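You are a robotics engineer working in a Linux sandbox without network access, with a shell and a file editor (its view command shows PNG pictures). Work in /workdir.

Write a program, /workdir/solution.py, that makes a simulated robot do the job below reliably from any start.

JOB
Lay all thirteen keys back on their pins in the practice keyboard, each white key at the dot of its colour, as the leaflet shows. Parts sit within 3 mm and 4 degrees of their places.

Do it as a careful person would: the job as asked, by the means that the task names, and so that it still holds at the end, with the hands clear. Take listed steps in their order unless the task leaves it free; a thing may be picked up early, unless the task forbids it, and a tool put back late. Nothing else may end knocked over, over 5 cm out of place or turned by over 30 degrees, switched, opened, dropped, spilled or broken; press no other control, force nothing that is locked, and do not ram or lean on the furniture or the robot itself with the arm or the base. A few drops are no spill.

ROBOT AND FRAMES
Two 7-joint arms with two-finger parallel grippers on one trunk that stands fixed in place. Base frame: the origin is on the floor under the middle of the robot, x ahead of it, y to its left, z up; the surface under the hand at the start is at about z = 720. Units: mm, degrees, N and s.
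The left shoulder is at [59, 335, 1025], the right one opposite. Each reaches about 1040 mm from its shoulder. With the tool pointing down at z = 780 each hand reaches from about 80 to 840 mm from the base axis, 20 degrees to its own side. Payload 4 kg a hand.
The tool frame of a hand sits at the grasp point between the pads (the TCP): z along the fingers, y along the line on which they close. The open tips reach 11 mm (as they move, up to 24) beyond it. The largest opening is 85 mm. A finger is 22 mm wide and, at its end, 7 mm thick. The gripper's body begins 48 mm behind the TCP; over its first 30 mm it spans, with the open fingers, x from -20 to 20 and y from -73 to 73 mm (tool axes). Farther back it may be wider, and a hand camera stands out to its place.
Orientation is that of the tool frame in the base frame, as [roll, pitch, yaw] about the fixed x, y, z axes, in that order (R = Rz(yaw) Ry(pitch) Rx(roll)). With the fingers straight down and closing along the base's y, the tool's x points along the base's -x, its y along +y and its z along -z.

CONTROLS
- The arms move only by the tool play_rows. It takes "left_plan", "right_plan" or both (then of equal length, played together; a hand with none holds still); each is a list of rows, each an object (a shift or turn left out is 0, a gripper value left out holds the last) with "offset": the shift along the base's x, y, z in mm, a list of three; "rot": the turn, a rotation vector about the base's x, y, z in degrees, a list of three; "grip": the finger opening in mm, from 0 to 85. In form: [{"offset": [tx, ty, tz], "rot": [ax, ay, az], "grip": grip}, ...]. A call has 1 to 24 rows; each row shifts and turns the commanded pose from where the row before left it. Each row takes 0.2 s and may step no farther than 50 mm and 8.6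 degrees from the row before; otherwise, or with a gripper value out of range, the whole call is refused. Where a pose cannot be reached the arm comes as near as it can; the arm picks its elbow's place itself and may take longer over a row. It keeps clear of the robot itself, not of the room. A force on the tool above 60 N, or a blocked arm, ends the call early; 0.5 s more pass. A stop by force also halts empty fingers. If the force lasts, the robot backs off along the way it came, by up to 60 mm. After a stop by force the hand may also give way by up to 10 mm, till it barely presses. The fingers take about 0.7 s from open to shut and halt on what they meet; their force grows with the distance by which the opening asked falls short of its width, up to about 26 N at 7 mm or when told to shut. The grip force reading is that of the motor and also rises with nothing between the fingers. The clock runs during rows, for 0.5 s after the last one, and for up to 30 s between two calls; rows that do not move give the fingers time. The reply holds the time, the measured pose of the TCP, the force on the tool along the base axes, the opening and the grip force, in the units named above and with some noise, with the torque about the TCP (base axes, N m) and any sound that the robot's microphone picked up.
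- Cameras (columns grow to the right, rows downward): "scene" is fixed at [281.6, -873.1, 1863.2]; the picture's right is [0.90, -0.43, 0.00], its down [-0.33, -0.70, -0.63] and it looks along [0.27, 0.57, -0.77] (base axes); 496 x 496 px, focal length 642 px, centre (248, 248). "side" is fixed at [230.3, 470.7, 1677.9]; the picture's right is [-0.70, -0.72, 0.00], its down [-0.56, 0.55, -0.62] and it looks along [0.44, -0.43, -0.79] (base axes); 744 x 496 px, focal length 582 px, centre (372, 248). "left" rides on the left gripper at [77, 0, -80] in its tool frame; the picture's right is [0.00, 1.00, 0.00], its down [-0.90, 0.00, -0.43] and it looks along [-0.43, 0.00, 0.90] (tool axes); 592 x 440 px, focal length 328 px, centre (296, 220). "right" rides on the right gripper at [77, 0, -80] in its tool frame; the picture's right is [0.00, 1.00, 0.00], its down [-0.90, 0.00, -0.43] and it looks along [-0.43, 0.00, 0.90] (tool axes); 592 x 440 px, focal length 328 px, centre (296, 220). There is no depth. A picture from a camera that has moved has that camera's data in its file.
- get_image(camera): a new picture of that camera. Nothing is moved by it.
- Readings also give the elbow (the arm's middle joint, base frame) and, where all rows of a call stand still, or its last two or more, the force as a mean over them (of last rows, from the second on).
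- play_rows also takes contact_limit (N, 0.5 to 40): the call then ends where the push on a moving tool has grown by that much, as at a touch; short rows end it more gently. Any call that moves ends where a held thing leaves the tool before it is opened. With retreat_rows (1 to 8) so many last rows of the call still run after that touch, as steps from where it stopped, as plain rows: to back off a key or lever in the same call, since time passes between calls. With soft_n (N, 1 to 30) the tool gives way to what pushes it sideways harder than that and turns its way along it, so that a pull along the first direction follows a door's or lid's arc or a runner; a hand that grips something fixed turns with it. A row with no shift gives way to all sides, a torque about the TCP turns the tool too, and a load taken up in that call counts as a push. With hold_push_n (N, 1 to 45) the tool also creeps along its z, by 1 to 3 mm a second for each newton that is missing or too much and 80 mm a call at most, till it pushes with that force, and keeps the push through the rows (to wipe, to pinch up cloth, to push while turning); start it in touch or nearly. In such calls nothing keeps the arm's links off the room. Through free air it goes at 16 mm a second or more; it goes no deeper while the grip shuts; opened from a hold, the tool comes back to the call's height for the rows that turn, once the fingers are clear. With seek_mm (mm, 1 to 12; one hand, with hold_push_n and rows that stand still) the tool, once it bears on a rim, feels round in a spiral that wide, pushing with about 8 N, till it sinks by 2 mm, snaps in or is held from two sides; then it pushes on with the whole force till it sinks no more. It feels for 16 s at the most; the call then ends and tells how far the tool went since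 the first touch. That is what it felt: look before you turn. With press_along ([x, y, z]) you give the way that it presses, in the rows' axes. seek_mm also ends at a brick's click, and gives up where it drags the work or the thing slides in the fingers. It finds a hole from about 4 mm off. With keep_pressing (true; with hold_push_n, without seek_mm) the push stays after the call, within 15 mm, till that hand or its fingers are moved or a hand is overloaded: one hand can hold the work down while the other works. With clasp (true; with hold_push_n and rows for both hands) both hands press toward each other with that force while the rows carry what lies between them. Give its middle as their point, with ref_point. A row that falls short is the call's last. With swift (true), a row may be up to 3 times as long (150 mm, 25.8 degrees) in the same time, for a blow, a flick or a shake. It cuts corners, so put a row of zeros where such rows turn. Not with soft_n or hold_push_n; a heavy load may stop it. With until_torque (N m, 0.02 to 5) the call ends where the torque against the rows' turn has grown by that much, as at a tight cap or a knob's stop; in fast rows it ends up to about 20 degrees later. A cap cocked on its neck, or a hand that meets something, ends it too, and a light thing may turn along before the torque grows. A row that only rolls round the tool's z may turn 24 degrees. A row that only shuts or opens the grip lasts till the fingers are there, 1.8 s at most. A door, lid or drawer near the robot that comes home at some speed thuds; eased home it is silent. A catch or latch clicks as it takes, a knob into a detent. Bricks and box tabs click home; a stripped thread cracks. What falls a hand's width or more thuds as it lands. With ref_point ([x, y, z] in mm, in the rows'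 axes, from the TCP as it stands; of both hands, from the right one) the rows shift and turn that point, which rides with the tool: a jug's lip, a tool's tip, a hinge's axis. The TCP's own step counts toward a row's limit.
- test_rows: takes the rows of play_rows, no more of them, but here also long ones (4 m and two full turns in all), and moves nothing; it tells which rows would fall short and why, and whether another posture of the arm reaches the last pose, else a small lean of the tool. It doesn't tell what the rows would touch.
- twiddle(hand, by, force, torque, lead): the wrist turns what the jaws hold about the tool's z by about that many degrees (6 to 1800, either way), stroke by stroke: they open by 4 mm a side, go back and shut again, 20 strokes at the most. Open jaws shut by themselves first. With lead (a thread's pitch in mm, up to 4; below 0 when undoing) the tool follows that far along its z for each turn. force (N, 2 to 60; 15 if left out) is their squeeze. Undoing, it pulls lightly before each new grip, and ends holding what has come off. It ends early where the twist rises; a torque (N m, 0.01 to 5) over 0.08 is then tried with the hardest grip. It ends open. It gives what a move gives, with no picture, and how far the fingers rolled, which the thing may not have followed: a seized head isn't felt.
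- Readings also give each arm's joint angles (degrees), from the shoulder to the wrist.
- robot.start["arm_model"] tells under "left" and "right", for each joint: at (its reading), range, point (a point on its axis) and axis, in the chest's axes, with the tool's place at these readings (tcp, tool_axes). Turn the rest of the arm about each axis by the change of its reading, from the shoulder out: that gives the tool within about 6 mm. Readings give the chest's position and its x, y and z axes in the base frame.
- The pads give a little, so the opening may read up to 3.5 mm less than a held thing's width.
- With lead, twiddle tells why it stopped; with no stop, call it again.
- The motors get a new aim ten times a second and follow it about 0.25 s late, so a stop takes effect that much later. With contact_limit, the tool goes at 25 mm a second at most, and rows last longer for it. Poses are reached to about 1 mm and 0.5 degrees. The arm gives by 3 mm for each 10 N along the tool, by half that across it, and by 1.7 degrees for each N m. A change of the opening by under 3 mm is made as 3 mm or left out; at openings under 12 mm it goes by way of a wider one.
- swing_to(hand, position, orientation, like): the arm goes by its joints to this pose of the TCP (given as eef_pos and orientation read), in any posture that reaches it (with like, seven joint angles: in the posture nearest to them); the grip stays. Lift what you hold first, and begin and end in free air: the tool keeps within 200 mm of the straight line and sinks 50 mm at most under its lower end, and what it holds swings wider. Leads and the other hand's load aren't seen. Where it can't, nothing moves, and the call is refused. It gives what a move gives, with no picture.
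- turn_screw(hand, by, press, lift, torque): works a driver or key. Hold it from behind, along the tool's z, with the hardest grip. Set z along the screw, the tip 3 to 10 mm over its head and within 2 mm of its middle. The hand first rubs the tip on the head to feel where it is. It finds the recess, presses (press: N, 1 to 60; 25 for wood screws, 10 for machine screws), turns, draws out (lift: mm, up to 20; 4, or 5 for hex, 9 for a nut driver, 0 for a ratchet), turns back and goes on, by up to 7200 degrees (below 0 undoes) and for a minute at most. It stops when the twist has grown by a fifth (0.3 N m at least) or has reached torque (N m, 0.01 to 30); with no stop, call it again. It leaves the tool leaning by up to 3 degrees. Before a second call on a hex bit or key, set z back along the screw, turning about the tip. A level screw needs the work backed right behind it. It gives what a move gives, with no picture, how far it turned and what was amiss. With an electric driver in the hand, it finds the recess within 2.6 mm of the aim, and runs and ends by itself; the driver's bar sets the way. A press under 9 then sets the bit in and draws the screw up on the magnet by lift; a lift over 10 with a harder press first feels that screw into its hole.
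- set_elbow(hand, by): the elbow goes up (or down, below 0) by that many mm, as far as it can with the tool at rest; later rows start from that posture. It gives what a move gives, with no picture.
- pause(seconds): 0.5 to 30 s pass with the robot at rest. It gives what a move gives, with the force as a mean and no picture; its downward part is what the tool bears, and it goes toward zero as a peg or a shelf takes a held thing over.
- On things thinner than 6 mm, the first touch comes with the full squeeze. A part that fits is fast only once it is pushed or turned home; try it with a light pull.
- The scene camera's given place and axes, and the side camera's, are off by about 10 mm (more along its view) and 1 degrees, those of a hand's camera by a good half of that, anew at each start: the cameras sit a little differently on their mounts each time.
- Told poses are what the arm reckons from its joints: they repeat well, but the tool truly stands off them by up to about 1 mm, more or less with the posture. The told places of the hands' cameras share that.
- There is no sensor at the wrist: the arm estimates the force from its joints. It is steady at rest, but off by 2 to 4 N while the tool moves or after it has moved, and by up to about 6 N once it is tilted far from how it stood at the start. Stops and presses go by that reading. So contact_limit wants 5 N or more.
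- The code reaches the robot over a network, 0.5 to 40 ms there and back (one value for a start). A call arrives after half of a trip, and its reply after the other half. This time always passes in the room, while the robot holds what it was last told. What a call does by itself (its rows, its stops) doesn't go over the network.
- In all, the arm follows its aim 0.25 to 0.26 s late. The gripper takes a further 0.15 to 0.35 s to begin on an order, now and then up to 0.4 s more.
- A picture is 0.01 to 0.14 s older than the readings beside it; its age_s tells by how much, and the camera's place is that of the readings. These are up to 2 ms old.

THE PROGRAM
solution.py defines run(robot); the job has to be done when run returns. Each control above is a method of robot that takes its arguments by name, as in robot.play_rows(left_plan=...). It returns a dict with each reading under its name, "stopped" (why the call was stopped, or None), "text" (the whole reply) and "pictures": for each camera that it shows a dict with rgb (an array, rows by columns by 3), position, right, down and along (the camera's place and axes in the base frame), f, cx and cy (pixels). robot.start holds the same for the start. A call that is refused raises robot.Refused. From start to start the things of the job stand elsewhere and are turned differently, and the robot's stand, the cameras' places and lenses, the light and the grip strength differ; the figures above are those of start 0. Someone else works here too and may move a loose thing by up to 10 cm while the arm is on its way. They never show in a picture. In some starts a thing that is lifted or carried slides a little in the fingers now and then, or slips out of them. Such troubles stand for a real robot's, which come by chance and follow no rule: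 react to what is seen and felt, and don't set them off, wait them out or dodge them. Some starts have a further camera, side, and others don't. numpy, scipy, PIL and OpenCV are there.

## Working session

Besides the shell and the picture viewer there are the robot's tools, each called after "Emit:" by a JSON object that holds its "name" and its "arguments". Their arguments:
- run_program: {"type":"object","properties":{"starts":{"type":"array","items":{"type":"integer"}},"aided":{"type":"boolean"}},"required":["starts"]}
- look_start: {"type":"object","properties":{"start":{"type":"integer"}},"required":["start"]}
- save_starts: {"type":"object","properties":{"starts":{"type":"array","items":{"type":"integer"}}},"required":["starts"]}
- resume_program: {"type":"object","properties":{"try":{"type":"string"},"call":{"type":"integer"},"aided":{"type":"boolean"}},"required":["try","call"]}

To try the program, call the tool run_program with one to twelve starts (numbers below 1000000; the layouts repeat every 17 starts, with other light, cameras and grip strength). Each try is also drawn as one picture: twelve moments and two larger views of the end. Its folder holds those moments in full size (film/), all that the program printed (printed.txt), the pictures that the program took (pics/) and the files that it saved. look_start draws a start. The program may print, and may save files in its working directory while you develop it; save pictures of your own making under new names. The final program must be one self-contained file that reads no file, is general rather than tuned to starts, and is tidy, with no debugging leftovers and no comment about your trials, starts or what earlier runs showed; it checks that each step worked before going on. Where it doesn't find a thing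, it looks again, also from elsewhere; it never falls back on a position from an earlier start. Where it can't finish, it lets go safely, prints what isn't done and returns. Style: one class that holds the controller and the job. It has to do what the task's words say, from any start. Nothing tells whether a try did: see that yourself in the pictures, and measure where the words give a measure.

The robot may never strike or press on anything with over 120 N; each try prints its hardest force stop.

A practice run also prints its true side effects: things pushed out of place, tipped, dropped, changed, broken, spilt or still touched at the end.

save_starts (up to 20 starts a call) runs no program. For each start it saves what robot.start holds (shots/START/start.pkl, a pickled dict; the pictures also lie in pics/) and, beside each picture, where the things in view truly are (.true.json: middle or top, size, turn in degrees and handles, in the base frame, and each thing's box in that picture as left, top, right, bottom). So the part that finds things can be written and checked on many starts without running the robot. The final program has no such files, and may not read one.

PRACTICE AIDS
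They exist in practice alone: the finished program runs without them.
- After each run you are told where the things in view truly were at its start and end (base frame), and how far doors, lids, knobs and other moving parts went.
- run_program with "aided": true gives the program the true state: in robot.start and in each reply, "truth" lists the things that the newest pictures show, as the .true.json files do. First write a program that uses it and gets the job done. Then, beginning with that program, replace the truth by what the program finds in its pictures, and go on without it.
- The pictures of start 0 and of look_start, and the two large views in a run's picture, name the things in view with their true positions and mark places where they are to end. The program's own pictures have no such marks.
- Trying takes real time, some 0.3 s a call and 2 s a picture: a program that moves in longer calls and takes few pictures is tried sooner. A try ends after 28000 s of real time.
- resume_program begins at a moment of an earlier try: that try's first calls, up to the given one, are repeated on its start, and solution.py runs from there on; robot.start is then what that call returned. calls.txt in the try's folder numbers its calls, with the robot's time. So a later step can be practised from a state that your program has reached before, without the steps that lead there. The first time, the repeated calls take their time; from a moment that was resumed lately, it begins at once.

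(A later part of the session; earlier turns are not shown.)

Emit:
{"name": "run_program", "arguments": {"starts": [35,37,39,40,43,45,47,50]}}

```text
start 35: the program ran to its end; ended at 568 s after 348 calls; force stops 0; side effects: none; picture: runs/013_start35/film.png
truly, at the start (base frame, mm): keyboard frame middle [713.0, -106.0, 750.0], turned -87.0 degrees; white key middle [794.0, 297.0, 734.0], turned -90.0 degrees; black key middle [722.0, 91.0, 735.0], turned -90.0 degrees; white key middle [774.0, -421.0, 734.0], turned -88.0 degrees; black key middle [715.0, -312.0, 735.0], turned -90.0 degrees; white key middle [706.0, 54.0, 734.0], turned -89.0 degrees; white key middle [671.0, -530.0, 734.0], turned -95.0 degrees; black key middle [701.0, 390.0, 735.0], turned -68.0 degrees; white key middle [661.0, 194.0, 734.0], turned -84.0 degrees; black key middle [694.0, 261.0, 735.0], turned -88.0 degrees; white key middle [658.0, -265.0, 734.0], turned -95.0 degrees; black key middle [699.0, -479.0, 735.0], turned -93.0 degrees; white key middle [644.0, 135.0, 734.0], turned -91.0 degrees; white key middle [669.0, -360.0, 734.0], turned -95.0 degrees; white dinghy middle [581.0, 480.0, 728.0], turned -90.0 degrees
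truly, at the end (base frame, mm): keyboard frame middle [640.0, -108.0, 750.0], turned -85.0 degrees; white key middle [645.0, -26.0, 760.0], turned -85.0 degrees; black key middle [676.0, -102.0, 761.0], turned -85.0 degrees; white key middle [647.0, -49.0, 760.0], turned -85.0 degrees; black key middle [679.0, -129.0, 761.0], turned -85.0 degrees; white key middle [649.0, -72.0, 760.0], turned -85.0 degrees; white key middle [651.0, -95.0, 760.0], turned -85.0 degrees; black key middle [671.0, -32.0, 761.0], turned -86.0 degrees; white key middle [653.0, -119.0, 760.0], turned -85.0 degrees; black key middle [673.0, -60.0, 761.0], turned -85.0 degrees; white key middle [655.0, -142.0, 760.0], turned -85.0 degrees; black key middle [681.0, -156.0, 761.0], turned -85.0 degrees; white key middle [657.0, -166.0, 760.0], turned -85.0 degrees; white key middle [658.0, -189.0, 760.0], turned -85.0 degrees; white dinghy middle [581.0, 480.0, 728.0], turned -90.0 degrees; steel ballast middle [581.0, 575.0, 735.0], turned -90.0 degrees
#18 t40 calibrate(right) -> False None <711.9 -107.7 720.0|0.0 0.0 2.7>
   fallen [57, 59, 61]: A/3<693.3 553.2 722.2|0.6 -3.4 88.9> s=0.56 n=93 -> F/3<685.5 545.5 756.3|15.8 0.2 88.
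   fallen [64, 66, 68]: F/0<685.5 -532.0 713.7|-1.5 -2.1 -4.2> s=1.00 n=87 -> F/0<684.9 -528.3 720.0|-0.5 0.0 
#79 t168 check_hold(left, view79) -> False s=0.60 n=39 w=12.9 F=[-0.2, -1.6, -0.5] <-22.4 -0.3 28.4|180.0 -15.
#98 t196 check_hold(left, view98) -> False s=0.41 n=57 w=12.0 F=[-0.3, 0.1, -1.2] <8.6 -0.3 28.1|180.0 -15.1 -
#118 t229 check_hold(right, view118) -> False s=0.07 n=43 w=12.9 F=[0.5, 0.1, -0.1] <39.9 0.8 29.3|-180.0 -20.
   STOP #137 stopped in row 7 (left hand): the held thing left the tool; the commanded pose is now the 
#149 t275 check_hold(left, view149) -> False s=0.27 n=57 w=12.0 F=[1.2, -2.5, -0.3] <18.8 -0.4 28.5|-180.0 -20
   STOP #167 stopped in row 6 (left hand): the held thing left the tool; the commanded pose is now the 
#179 t320 check_hold(left, view179) -> False s=0.41 n=37 w=12.9 F=[0.9, -2.1, -0.7] <47.7 -0.3 29.5|-180.0 -20
#201 t358 check_hold(right, view201) -> False s=0.24 n=45 w=12.0 F=[0.8, -0.6, 0.4] <41.6 0.8 28.3|180.0 -15.3
#221 t390 check_hold(left, view221) -> False s=0.36 n=55 w=12.0 F=[1.7, -2.2, -0.7] <12.7 -0.4 27.9|-180.0 -25
#240 t415 check_hold(left, view240) -> False s=0.28 n=39 w=12.0 F=[1.9, -0.2, -1.0] <37.6 -0.4 28.4|-180.0 -24
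#260 t446 check_hold(right, view260) -> False s=0.40 n=51 w=12.0 F=[0.5, 0.3, -0.2] <20.9 0.7 28.6|-180.0 -15.
All thirteen keys sit on their pins.
real 811 s, cpu 44 s, sim 568 s

start 37: the program ran to its end; ended at 2482 s after 1334 calls; force stops 0; side effects: none; picture: runs/013_start37/film.png
truly, at the start (base frame, mm): keyboard frame middle [667.0, -135.0, 750.0], turned -91.0 degrees; white key middle [698.0, 258.0, 734.0], turned -91.0 degrees; black key middle [741.0, 67.0, 735.0], turned -94.0 degrees; white key middle [636.0, -438.0, 734.0], turned -91.0 degrees; black key middle [722.0, -321.0, 735.0], turned -94.0 degrees; white key middle [673.0, 31.0, 734.0], turned -95.0 degrees; white key middle [758.0, -562.0, 734.0], turned -91.0 degrees; black key middle [670.0, 362.0, 735.0], turned 113.0 degrees; white key middle [669.0, 176.0, 734.0], turned -98.0 degrees; black key middle [726.0, 220.0, 735.0], turned -93.0 degrees; white key middle [679.0, -282.0, 734.0], turned -93.0 degrees; black key middle [686.0, -519.0, 735.0], turned -93.0 degrees; white key middle [651.0, 118.0, 734.0], turned -92.0 degrees; white key middle [640.0, -376.0, 734.0], turned -86.0 degrees; white dinghy middle [599.0, 465.0, 728.0], turned -93.0 degrees
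truly, at the end (base frame, mm): keyboard frame middle [708.0, -173.0, 762.0], turned -111.0 degrees; white key middle [748.0, -99.0, 762.0], turned -111.0 degrees; black key middle [744.0, -181.0, 773.0], turned -111.0 degrees; white key middle [740.0, -121.0, 765.0], turned -111.0 degrees; black key middle [725.0, -238.0, 780.0], turned -128.0 degrees; white key middle [733.0, -143.0, 768.0], turned -111.0 degrees; white key middle [724.0, -164.0, 771.0], turned -111.0 degrees; black key middle [769.0, -117.0, 765.0], turned -111.0 degrees; white key middle [716.0, -186.0, 773.0], turned -111.0 degrees; black key middle [759.0, -143.0, 768.0], turned -111.0 degrees; white key middle [683.0, -291.0, 734.0], turned -91.0 degrees; black key middle [686.0, -519.0, 735.0], turned -93.0 degrees; white key middle [651.0, 118.0, 734.0], turned -92.0 degrees; white key middle [640.0, -376.0, 734.0], turned -86.0 degrees; white dinghy middle [599.0, 465.0, 728.0], turned -93.0 degrees; steel ballast middle [604.0, 560.0, 735.0], turned -93.0 degrees
#58 t134 check_hold(left, view58) -> False s=0.25 n=47 w=12.8 F=[-0.6, -0.7, 0.5] <46.4 0.2 29.6|180.0 -25.0 0
#77 t162 check_hold(left, view77) -> False s=0.57 n=51 w=11.9 F=[-0.6, 1.1, 0.0] <14.9 0.3 27.4|180.0 -20.2 -0
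#118 t227 check_hold(left, view118) -> False s=0.30 n=55 w=11.9 F=[-1.1, -0.7, -0.1] <17.5 0.1 29.0|-180.0 -25
#140 t269 check_hold(right, view140) -> False s=0.41 n=36 w=12.8 F=[-0.3, -1.7, -0.7] <52.2 -0.4 28.5|-180.0 -
#159 t294 check_hold(right, view159) -> False s=0.39 n=42 w=11.9 F=[-1.3, -0.2, -1.3] <40.2 -0.4 28.7|-180.0 -
   STOP #160 stopped in row 5 (right hand): the held thing left the tool; the commanded pose is now the
   fallen [162, 164, 166]: F/3<768.7 -487.2 719.9|0.5 -0.2 -3.6> s=1.00 n=93 -> F/3<768.7 -487.0 719.9|0.6 -0.
#176 t319 check_hold(right, view176) -> False s=0.06 n=38 w=18.0 F=[0.1, -0.3, 0.3] <35.0 -0.4 27.4|180.0 -15.
#178 t321 check_hold(right, view178) -> False s=0.49 n=43 w=18.0 F=[-0.1, -1.2, -0.5] <35.0 -0.4 27.4|180.0 -1
#182 t328 relay(F/3<768.8 -485.8 719.9|0.6 -0.1 -3.7> s=0.97 n=93, plan(right c=10.6 tip=[41.  0.  5.] 180.0 -
   fallen [184, 186, 188]: F/3<727.7 -463.8 719.2|-0.8 -0.4 -1.1> s=1.00 n=101 -> F/3<727.5 -463.4 719.5|1.1 -
#198 t353 check_hold(right, view198) -> False s=0.52 n=47 w=18.0 F=[-0.6, -0.3, 1.1] <17.3 -0.4 27.4|180.0 -20
#200 t355 check_hold(right, view200) -> False s=0.56 n=47 w=18.0 F=[-0.4, -0.2, 0.9] <17.3 -0.4 27.4|180.0 -20
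#204 t362 relay(F/3<727.4 -462.1 719.6|1.1 -0.2 -1.1> s=0.97 n=92, plan(right c=10.0 tip=[25.  0.  6.] 180.0 -
Not laid on their pins: G#, A, A#, B, high C
real 3748 s, cpu 707 s, sim 2482 s

start 39: the program ran to its end; ended at 409 s after 277 calls; force stops 0; side effects: none; picture: runs/013_start39/film.png
truly, at the start (base frame, mm): keyboard frame middle [563.0, -434.0, 750.0], turned -131.0 degrees; white key middle [785.0, -127.0, 734.0], turned -131.0 degrees; black key middle [664.0, -252.0, 735.0], turned -125.0 degrees; white key middle [374.0, -686.0, 734.0], turned -133.0 degrees; black key middle [409.0, -571.0, 735.0], turned -130.0 degrees; white key middle [629.0, -302.0, 734.0], turned -130.0 degrees; white key middle [275.0, -747.0, 734.0], turned -134.0 degrees; black key middle [902.0, -88.0, 735.0], turned -99.0 degrees; white key middle [700.0, -159.0, 734.0], turned -131.0 degrees; black key middle [775.0, -166.0, 735.0], turned -130.0 degrees; white key middle [420.0, -519.0, 734.0], turned -136.0 degrees; black key middle [295.0, -693.0, 735.0], turned -124.0 degrees; white key middle [714.0, -231.0, 734.0], turned -129.0 degrees; white key middle [383.0, -615.0, 734.0], turned -129.0 degrees; keyboard leaflet middle [781.0, -599.0, 853.0], turned -126.0 degrees
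truly, at the end (base frame, mm): keyboard frame middle [563.0, -434.0, 750.0], turned -131.0 degrees; white key middle [625.0, -379.0, 760.0], turned -131.0 degrees; black key middle [592.0, -455.0, 761.0], turned -131.0 degrees; white key middle [610.0, -397.0, 760.0], turned -131.0 degrees; black key middle [575.0, -476.0, 761.0], turned -131.0 degrees; white key middle [595.0, -415.0, 760.0], turned -131.0 degrees; white key middle [579.0, -432.0, 760.0], turned -131.0 degrees; black key middle [638.0, -403.0, 761.0], turned -131.0 degrees; white key middle [564.0, -450.0, 760.0], turned -131.0 degrees; black key middle [620.0, -424.0, 761.0], turned -131.0 degrees; white key middle [548.0, -468.0, 760.0], turned -131.0 degrees; black key middle [557.0, -495.0, 761.0], turned -131.0 degrees; white key middle [533.0, -486.0, 760.0], turned -131.0 degrees; white key middle [517.0, -503.0, 760.0], turned -131.0 degrees
#56 t105 check_hold(right, view56) -> False s=0.25 n=60 w=12.0 F=[1.0, 0.2, -0.5] <-6.1 0.2 26.8|180.0 -44.9 0
#75 t134 check_hold(right, view75) -> False s=0.36 n=48 w=12.9 F=[-0.1, 0.6, -0.7] <41.5 0.1 29.0|180.0 -14.9 
#94 t161 check_hold(right, view94) -> False s=0.32 n=51 w=12.0 F=[1.7, 1.9, -0.8] <16.4 0.3 28.4|180.0 -25.4 -
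#132 t212 check_hold(right, view132) -> False s=0.21 n=59 w=12.0 F=[0.2, 0.9, 0.2] <41.7 0.2 28.3|180.0 -14.9 
#151 t239 check_hold(right, view151) -> False s=0.22 n=55 w=12.0 F=[1.8, 0.2, -0.9] <10.6 0.2 28.8|180.0 -20.2
#170 t264 check_hold(right, view170) -> False s=0.46 n=46 w=12.0 F=[0.9, 0.2, 0.0] <41.4 0.2 28.9|180.0 -14.8 
#189 t290 check_hold(right, view189) -> False s=0.37 n=57 w=12.0 F=[0.6, 0.9, -0.2] <20.4 0.1 28.7|180.0 -14.8
#208 t315 check_hold(right, view208) -> False s=0.15 n=58 w=12.0 F=[-0.2, 0.2, -0.4] <41.5 0.2 28.6|180.0 -14.
#227 t340 check_hold(right, view227) -> False s=0.29 n=53 w=12.0 F=[0.1, 0.3, 0.0] <20.8 0.1 28.9|180.0 -15.0 
#246 t367 check_hold(right, view246) -> False s=0.49 n=56 w=12.0 F=[-0.1, 1.1, -1.4] <37.0 0.2 29.0|180.0 -15.
#265 t392 check_hold(right, view265) -> False s=0.31 n=48 w=22.1 F=[1.2, 1.2, -0.8] <41.6 0.1 28.8|180.0 -15.0
All thirteen keys sit on their pins.
real 624 s, cpu 28 s, sim 409 s

start 40: the program ran to its end; ended at 511 s after 309 calls; force stops 0; side effects: none; picture: runs/013_start40/film.png
truly, at the start (base frame, mm): keyboard frame middle [666.0, -51.0, 750.0], turned -91.0 degrees; white key middle [678.0, 356.0, 734.0], turned -97.0 degrees; black key middle [729.0, 158.0, 735.0], turned -91.0 degrees; white key middle [691.0, -347.0, 734.0], turned -88.0 degrees; black key middle [648.0, -252.0, 735.0], turned -93.0 degrees; white key middle [681.0, 126.0, 734.0], turned -92.0 degrees; white key middle [652.0, -442.0, 734.0], turned -93.0 degrees; black key middle [801.0, 444.0, 735.0], turned -87.0 degrees; white key middle [692.0, 270.0, 734.0], turned -92.0 degrees; black key middle [745.0, 305.0, 735.0], turned -90.0 degrees; white key middle [684.0, -202.0, 734.0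], turned -95.0 degrees; black key middle [728.0, -393.0, 735.0], turned -93.0 degrees; white key middle [708.0, 198.0, 734.0], turned -93.0 degrees; white key middle [742.0, -295.0, 734.0], turned -90.0 degrees
truly, at the end (base frame, mm): keyboard frame middle [666.0, -51.0, 750.0], turned -91.0 degrees; white key middle [680.0, 31.0, 760.0], turned -91.0 degrees; black key middle [702.0, -48.0, 761.0], turned -92.0 degrees; white key middle [679.0, 7.0, 760.0], turned -91.0 degrees; black key middle [703.0, -76.0, 761.0], turned -91.0 degrees; white key middle [678.0, -16.0, 760.0], turned -91.0 degrees; white key middle [678.0, -40.0, 760.0], turned -91.0 degrees; black key middle [704.0, 20.0, 761.0], turned -91.0 degrees; white key middle [678.0, -63.0, 760.0], turned -91.0 degrees; black key middle [703.0, -7.0, 761.0], turned -92.0 degrees; white key middle [677.0, -86.0, 760.0], turned -92.0 degrees; black key middle [702.0, -102.0, 761.0], turned -91.0 degrees; white key middle [676.0, -110.0, 760.0], turned -91.0 degrees; white key middle [676.0, -134.0, 760.0], turned -92.0 degrees; white dinghy middle [596.0, 550.0, 728.0], turned -91.0 degrees; steel ballast middle [599.0, 645.0, 735.0], turned -91.0 degrees
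#58 t130 check_hold(left, view58) -> False s=0.25 n=39 w=12.9 F=[-0.2, 0.1, -0.3] <37.7 0.7 28.9|180.0 -15.2 -
#77 t158 check_hold(left, view77) -> False s=0.29 n=58 w=11.9 F=[0.1, 0.3, -0.5] <5.3 0.7 27.9|179.9 -15.1 -0.
#97 t190 check_hold(right, view97) -> False s=0.38 n=56 w=12.9 F=[-0.3, -1.1, 0.1] <41.9 -0.2 28.8|-180.0 -15.
#117 t221 check_hold(left, view117) -> False s=0.45 n=55 w=11.9 F=[-0.1, 1.1, -0.5] <20.7 0.7 28.4|180.0 -15.0
#136 t247 check_hold(left, view136) -> False s=-0.19 n=37 w=12.9 F=[0.0, 0.2, 0.4] <39.2 0.7 29.2|180.0 -20.3 
#158 t285 check_hold(right, view158) -> False s=0.42 n=53 w=11.9 F=[-0.2, -0.4, -0.4] <42.0 -0.2 27.9|-180.0 -
#180 t324 check_hold(left, view180) -> False s=0.58 n=40 w=11.9 F=[-0.3, 1.5, -1.0] <-53.2 1.0 28.8|179.9 -14.
#199 t349 check_hold(left, view199) -> False s=-0.16 n=37 w=11.9 F=[-0.3, 0.8, 0.0] <37.8 0.5 28.5|180.0 -25.2
#219 t380 check_hold(right, view219) -> False s=0.39 n=53 w=11.9 F=[-0.4, 0.0, -1.4] <21.5 -0.3 28.1|-180.0 -1
#238 t405 check_hold(right, view238) -> False s=0.23 n=50 w=11.9 F=[0.6, -1.3, -1.1] <41.9 -0.2 27.9|-180.0 -1
#257 t430 check_hold(right, view257) -> False s=0.30 n=50 w=11.9 F=[-0.6, -0.9, -2.6] <21.1 -0.2 28.2|180.0 -1
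#277 t461 check_hold(left, view277) -> False s=0.47 n=50 w=12.2 F=[-1.1, 0.7, 0.7] <35.6 0.6 29.0|180.0 -30.2 
#297 t492 check_hold(right, view297) -> False s=0.44 n=52 w=22.1 F=[0.5, -1.5, -1.8] <42.6 -0.2 27.9|-180.0 -1
All thirteen keys sit on their pins.
real 728 s, cpu 40 s, sim 511 s

start 43: the program ran to its end; ended at 542 s after 329 calls; force stops 0; side effects: none; picture: runs/013_start43/film.png
truly, at the start (base frame, mm): keyboard frame middle [676.0, -83.0, 750.0], turned -84.0 degrees; white key middle [644.0, 303.0, 734.0], turned -90.0 degrees; black key middle [708.0, 108.0, 735.0], turned -85.0 degrees; white key middle [751.0, -378.0, 734.0], turned -84.0 degrees; black key middle [706.0, -285.0, 735.0], turned -84.0 degrees; white key middle [671.0, 61.0, 734.0], turned -87.0 degrees; white key middle [672.0, -483.0, 734.0], turned -89.0 degrees; black key middle [748.0, 394.0, 735.0], turned -83.0 degrees; white key middle [654.0, 219.0, 734.0], turned -85.0 degrees; black key middle [684.0, 260.0, 735.0], turned -87.0 degrees; white key middle [697.0, -234.0, 734.0], turned -89.0 degrees; black key middle [697.0, -434.0, 735.0], turned -83.0 degrees; white key middle [659.0, 156.0, 734.0], turned -82.0 degrees; white key middle [688.0, -330.0, 734.0], turned -87.0 degrees; white dinghy middle [533.0, 492.0, 728.0], turned -87.0 degrees
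truly, at the end (base frame, mm): keyboard frame middle [625.0, -96.0, 750.0], turned -84.0 degrees; white key middle [628.0, -13.0, 760.0], turned -84.0 degrees; black key middle [661.0, -89.0, 761.0], turned -84.0 degrees; white key middle [631.0, -36.0, 760.0], turned -84.0 degrees; black key middle [664.0, -115.0, 761.0], turned -84.0 degrees; white key middle [633.0, -60.0, 760.0], turned -84.0 degrees; white key middle [635.0, -83.0, 760.0], turned -84.0 degrees; black key middle [654.0, -19.0, 761.0], turned -85.0 degrees; white key middle [638.0, -106.0, 760.0], turned -84.0 degrees; black key middle [656.0, -47.0, 761.0], turned -84.0 degrees; white key middle [640.0, -130.0, 760.0], turned -84.0 degrees; black key middle [665.0, -142.0, 761.0], turned -84.0 degrees; white key middle [643.0, -153.0, 760.0], turned -84.0 degrees; white key middle [645.0, -176.0, 760.0], turned -84.0 degrees; white dinghy middle [533.0, 492.0, 728.0], turned -87.0 degrees; steel ballast middle [528.0, 587.0, 735.0], turned -87.0 degrees
#18 t40 calibrate(right) -> False None <671.0 -82.5 720.0|0.0 0.0 6.0>
#71 t162 check_hold(left, view71) -> False s=0.43 n=58 w=12.8 F=[-0.8, 1.2, -0.1] <37.9 -0.5 28.6|180.0 -15.2 
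#90 t190 check_hold(left, view90) -> False s=0.34 n=59 w=12.0 F=[-1.7, 0.8, -0.8] <9.0 -0.6 27.9|180.0 -15.1 0
   STOP #209 stopped in row 4 (left hand): the held thing left the tool; the commanded pose is now the 
#221 t392 check_hold(left, view221) -> False s=0.48 n=52 w=12.0 F=[-1.9, 1.6, -1.3] <40.1 -0.6 28.4|-180.0 -19
#298 t498 check_hold(right, view298) -> False s=0.52 n=61 w=12.0 F=[-2.7, 0.1, -0.8] <36.2 -0.4 28.3|-180.0 -3
All thirteen keys sit on their pins.
real 817 s, cpu 47 s, sim 542 s

start 45: the program ran to its end; ended at 599 s after 350 calls; force stops 0; side effects: none; picture: runs/013_start45/film.png
truly, at the start (base frame, mm): keyboard frame middle [689.0, -102.0, 750.0], turned -96.0 degrees; white key middle [733.0, 301.0, 734.0], turned -102.0 degrees; black key middle [699.0, 100.0, 735.0], turned -91.0 degrees; white key middle [623.0, -414.0, 734.0], turned -96.0 degrees; black key middle [796.0, -322.0, 735.0], turned -96.0 degrees; white key middle [685.0, 41.0, 734.0], turned -94.0 degrees; white key middle [643.0, -514.0, 734.0], turned -95.0 degrees; black key middle [904.0, 419.0, 735.0], turned -105.0 degrees; white key middle [743.0, 191.0, 734.0], turned -97.0 degrees; black key middle [743.0, 248.0, 735.0], turned -96.0 degrees; white key middle [672.0, -253.0, 734.0], turned -98.0 degrees; black key middle [690.0, -471.0, 735.0], turned -94.0 degrees; white key middle [702.0, 142.0, 734.0], turned -94.0 degrees; white key middle [668.0, -365.0, 734.0], turned -95.0 degrees
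truly, at the end (base frame, mm): keyboard frame middle [689.0, -102.0, 750.0], turned -96.0 degrees; white key middle [708.0, -21.0, 760.0], turned -96.0 degrees; black key middle [725.0, -103.0, 761.0], turned -96.0 degrees; white key middle [706.0, -44.0, 760.0], turned -96.0 degrees; black key middle [724.0, -129.0, 761.0], turned -96.0 degrees; white key middle [704.0, -68.0, 760.0], turned -96.0 degrees; white key middle [702.0, -91.0, 760.0], turned -96.0 degrees; black key middle [732.0, -33.0, 761.0], turned -96.0 degrees; white key middle [700.0, -114.0, 760.0], turned -96.0 degrees; black key middle [730.0, -62.0, 761.0], turned -96.0 degrees; white key middle [696.0, -138.0, 760.0], turned -96.0 degrees; black key middle [720.0, -156.0, 761.0], turned -96.0 degrees; white key middle [694.0, -162.0, 760.0], turned -96.0 degrees; white key middle [691.0, -185.0, 760.0], turned -96.0 degrees; white dinghy middle [634.0, 487.0, 728.0], turned -95.0 degrees; steel ballast middle [642.0, 581.0, 735.0], turned -95.0 degrees
   fallen [44, 46, 48]: black/0<807.3 -319.8 730.4|4.4 2.5 -18.2> s=0.56 n=76 -> black/0<822.1 -311.5 734.9|35
   fallen [50, 52, 54]: black/1<836.9 -258.2 712.7|-2.7 -0.5 -84.0> s=0.56 n=74 -> black/1<840.1 -261.3 705.3|
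   fallen [58, 60, 62]: black/2<826.1 -261.1 728.1|0.1 6.6 -84.8> s=0.62 n=94 -> black/2<838.1 -260.9 706.4|28
#83 t188 check_hold(left, view83) -> False s=0.28 n=42 w=12.7 F=[-1.9, -0.2, 0.2] <-21.8 -0.1 29.3|179.9 -14.6
#102 t216 check_hold(left, view102) -> False s=0.39 n=57 w=12.0 F=[-0.2, -0.3, -1.0] <-0.2 0.2 36.0|180.0 -35.
#142 t282 check_hold(left, view142) -> False s=0.17 n=57 w=12.0 F=[-0.6, 1.3, 0.0] <16.9 -0.3 29.5|-180.0 -25.
#163 t311 check_hold(left, view163) -> False s=0.23 n=65 w=12.7 F=[0.0, -1.3, 0.7] <16.4 -0.3 35.8|-180.0 -10.
#167 t318 relay(E/0<698.2 35.0 720.0|0.0 0.0 -4.9> s=1.00 n=115, plan(left c=12.1 tip=[20.  0. 12.] 180.0 -10.
#179 t337 check_hold(left, view179) -> False s=0.12 n=60 w=12.7 F=[-1.1, -0.2, 0.8] <35.7 -0.0 29.8|-180.0 -30
#240 t433 check_hold(left, view240) -> False s=0.03 n=49 w=12.0 F=[-1.0, 0.1, -1.4] <35.4 -0.2 29.3|-180.0 -30
#260 t466 check_hold(right, view260) -> False s=0.44 n=55 w=12.0 F=[-0.8, 0.8, -3.2] <18.9 0.2 28.2|180.0 -20.
#298 t516 check_hold(right, view298) -> False s=0.40 n=55 w=12.0 F=[0.0, 0.1, -1.4] <20.4 0.2 27.9|180.0 -15.1
#318 t548 check_hold(left, view318) -> False s=0.23 n=52 w=12.0 F=[0.2, -1.0, -0.3] <32.3 -0.1 28.3|-180.0 -40
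#338 t580 check_hold(right, view338) -> False s=0.43 n=55 w=22.0 F=[-2.1, 0.2, -1.4] <40.9 0.2 28.3|180.0 -15.
All thirteen keys sit on their pins.
real 875 s, cpu 69 s, sim 598 s

start 47: the program ran to its end; ended at 523 s after 317 calls; force stops 0; side effects: none; picture: runs/013_start47/film.png
truly, at the start (base frame, mm): keyboard frame middle [686.0, -16.0, 750.0], turned -86.0 degrees; white key middle [743.0, 380.0, 734.0], turned -90.0 degrees; black key middle [720.0, 180.0, 735.0], turned -90.0 degrees; white key middle [743.0, -305.0, 734.0], turned -86.0 degrees; black key middle [737.0, -202.0, 735.0], turned -92.0 degrees; white key middle [668.0, 136.0, 734.0], turned -90.0 degrees; white key middle [712.0, -418.0, 734.0], turned -97.0 degrees; black key middle [689.0, 449.0, 735.0], turned -108.0 degrees; white key middle [670.0, 280.0, 734.0], turned -86.0 degrees; black key middle [711.0, 337.0, 735.0], turned -92.0 degrees; white key middle [701.0, -165.0, 734.0], turned -89.0 degrees; black key middle [722.0, -364.0, 735.0], turned -93.0 degrees; white key middle [672.0, 228.0, 734.0], turned -92.0 degrees; white key middle [710.0, -248.0, 734.0], turned -92.0 degrees; white dinghy middle [569.0, 573.0, 728.0], turned -90.0 degrees
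truly, at the end (base frame, mm): keyboard frame middle [686.0, -16.0, 750.0], turned -86.0 degrees; white key middle [691.0, 67.0, 760.0], turned -86.0 degrees; black key middle [723.0, -10.0, 761.0], turned -86.0 degrees; white key middle [693.0, 44.0, 760.0], turned -86.0 degrees; black key middle [725.0, -37.0, 761.0], turned -86.0 degrees; white key middle [695.0, 21.0, 760.0], turned -86.0 degrees; white key middle [697.0, -3.0, 760.0], turned -86.0 degrees; black key middle [717.0, 60.0, 761.0], turned -87.0 degrees; white key middle [698.0, -27.0, 760.0], turned -86.0 degrees; black key middle [719.0, 32.0, 761.0], turned -86.0 degrees; white key middle [699.0, -50.0, 760.0], turned -86.0 degrees; black key middle [726.0, -63.0, 761.0], turned -86.0 degrees; white key middle [702.0, -73.0, 760.0], turned -86.0 degrees; white key middle [703.0, -97.0, 760.0], turned -86.0 degrees; white dinghy middle [569.0, 573.0, 728.0], turned -90.0 degrees; steel ballast middle [568.0, 668.0, 735.0], turned -90.0 degrees
   fallen [40, 42, 44]: A/3<820.6 316.4 742.8|1.7 -3.5 90.7> s=0.68 n=93 -> A/3<841.2 322.5 712.2|-7.8 -3.6 90
#60 t132 check_hold(left, view60) -> False s=0.39 n=57 w=12.8 F=[-0.4, -0.1, 0.2] <37.2 0.3 28.4|-180.0 -15.3 
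#79 t160 check_hold(left, view79) -> False s=0.45 n=55 w=12.0 F=[-0.2, 0.9, 0.9] <8.9 0.3 28.1|-180.0 -15.2 0.
#93 t184 take(D/0<757.8 -303.1 720.0|-0.0 0.0 3.2> s=1.00 n=115, plan(right c=20.1 tip=[48.  0.  8.] 180.0 -25
#125 t233 check_hold(left, view125) -> False s=0.41 n=53 w=12.0 F=[0.7, 0.9, 1.0] <21.0 0.4 28.5|180.0 -15.2 0
#188 t336 check_hold(left, view188) -> False s=0.23 n=53 w=12.0 F=[-0.1, 0.4, 0.8] <11.4 0.4 28.4|180.0 -19.9 
#207 t361 check_hold(left, view207) -> False s=0.54 n=48 w=12.0 F=[2.0, 1.9, 0.7] <39.8 0.3 28.1|180.0 -20.3 0
#265 t442 check_hold(right, view265) -> False s=0.28 n=51 w=12.0 F=[0.2, 1.8, -2.7] <20.5 0.0 28.4|-180.0 -15.
#285 t474 check_hold(left, view285) -> False s=0.42 n=55 w=12.0 F=[-0.5, 1.0, -0.7] <36.2 0.3 28.6|180.0 -30.1
All thirteen keys sit on their pins.
real 769 s, cpu 41 s, sim 524 s

start 50: the program ran to its end; ended at 488 s after 302 calls; force stops 0; side effects: none; picture: runs/013_start50/film.png
truly, at the start (base frame, mm): keyboard frame middle [699.0, 36.0, 750.0], turned -82.0 degrees; white key middle [674.0, 459.0, 734.0], turned -84.0 degrees; black key middle [686.0, 248.0, 735.0], turned -81.0 degrees; white key middle [719.0, -257.0, 734.0], turned -83.0 degrees; black key middle [739.0, -160.0, 735.0], turned -83.0 degrees; white key middle [697.0, 194.0, 734.0], turned -77.0 degrees; white key middle [749.0, -361.0, 734.0], turned -90.0 degrees; black key middle [671.0, 563.0, 735.0], turned -42.0 degrees; white key middle [659.0, 357.0, 734.0], turned -83.0 degrees; black key middle [671.0, 402.0, 735.0], turned -89.0 degrees; white key middle [705.0, -112.0, 734.0], turned -82.0 degrees; black key middle [742.0, -298.0, 735.0], turned -75.0 degrees; white key middle [648.0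, 292.0, 734.0], turned -81.0 degrees; white key middle [696.0, -210.0, 734.0], turned -79.0 degrees
truly, at the end (base frame, mm): keyboard frame middle [699.0, 36.0, 750.0], turned -82.0 degrees; white key middle [700.0, 120.0, 760.0], turned -83.0 degrees; black key middle [735.0, 44.0, 761.0], turned -83.0 degrees; white key middle [703.0, 96.0, 760.0], turned -82.0 degrees; black key middle [738.0, 17.0, 761.0], turned -82.0 degrees; white key middle [706.0, 73.0, 760.0], turned -82.0 degrees; white key middle [709.0, 49.0, 760.0], turned -82.0 degrees; black key middle [725.0, 114.0, 761.0], turned -83.0 degrees; white key middle [712.0, 26.0, 760.0], turned -82.0 degrees; black key middle [729.0, 86.0, 761.0], turned -83.0 degrees; white key middle [715.0, 3.0, 760.0], turned -83.0 degrees; black key middle [742.0, -8.0, 761.0], turned -83.0 degrees; white key middle [718.0, -20.0, 760.0], turned -83.0 degrees; white key middle [721.0, -44.0, 760.0], turned -82.0 degrees; white dinghy middle [495.0, 616.0, 728.0], turned -83.0 degrees; steel ballast middle [484.0, 710.0, 735.0], turned -83.0 degrees
#51 t109 check_hold(left, view51) -> False s=0.33 n=59 w=12.9 F=[-0.4, -0.9, 0.2] <38.0 -0.0 28.2|180.0 -15.2 
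#110 t201 check_hold(left, view110) -> False s=0.11 n=63 w=12.0 F=[0.7, -0.1, 1.7] <20.9 -0.1 27.7|-180.0 -15.
#151 t264 check_hold(right, view151) -> False s=0.50 n=46 w=12.0 F=[0.2, 0.6, -1.1] <38.5 0.2 29.1|-180.0 -25.
#192 t328 check_hold(left, view192) -> False s=0.43 n=52 w=12.0 F=[1.7, -0.5, -0.5] <40.4 -0.1 28.7|-180.0 -20
#270 t438 check_hold(left, view270) -> False s=0.46 n=50 w=12.0 F=[-0.6, 2.0, 1.1] <38.3 -0.0 28.4|-180.0 -25.
All thirteen keys sit on their pins.
real 704 s, cpu 29 s, sim 488 s
```

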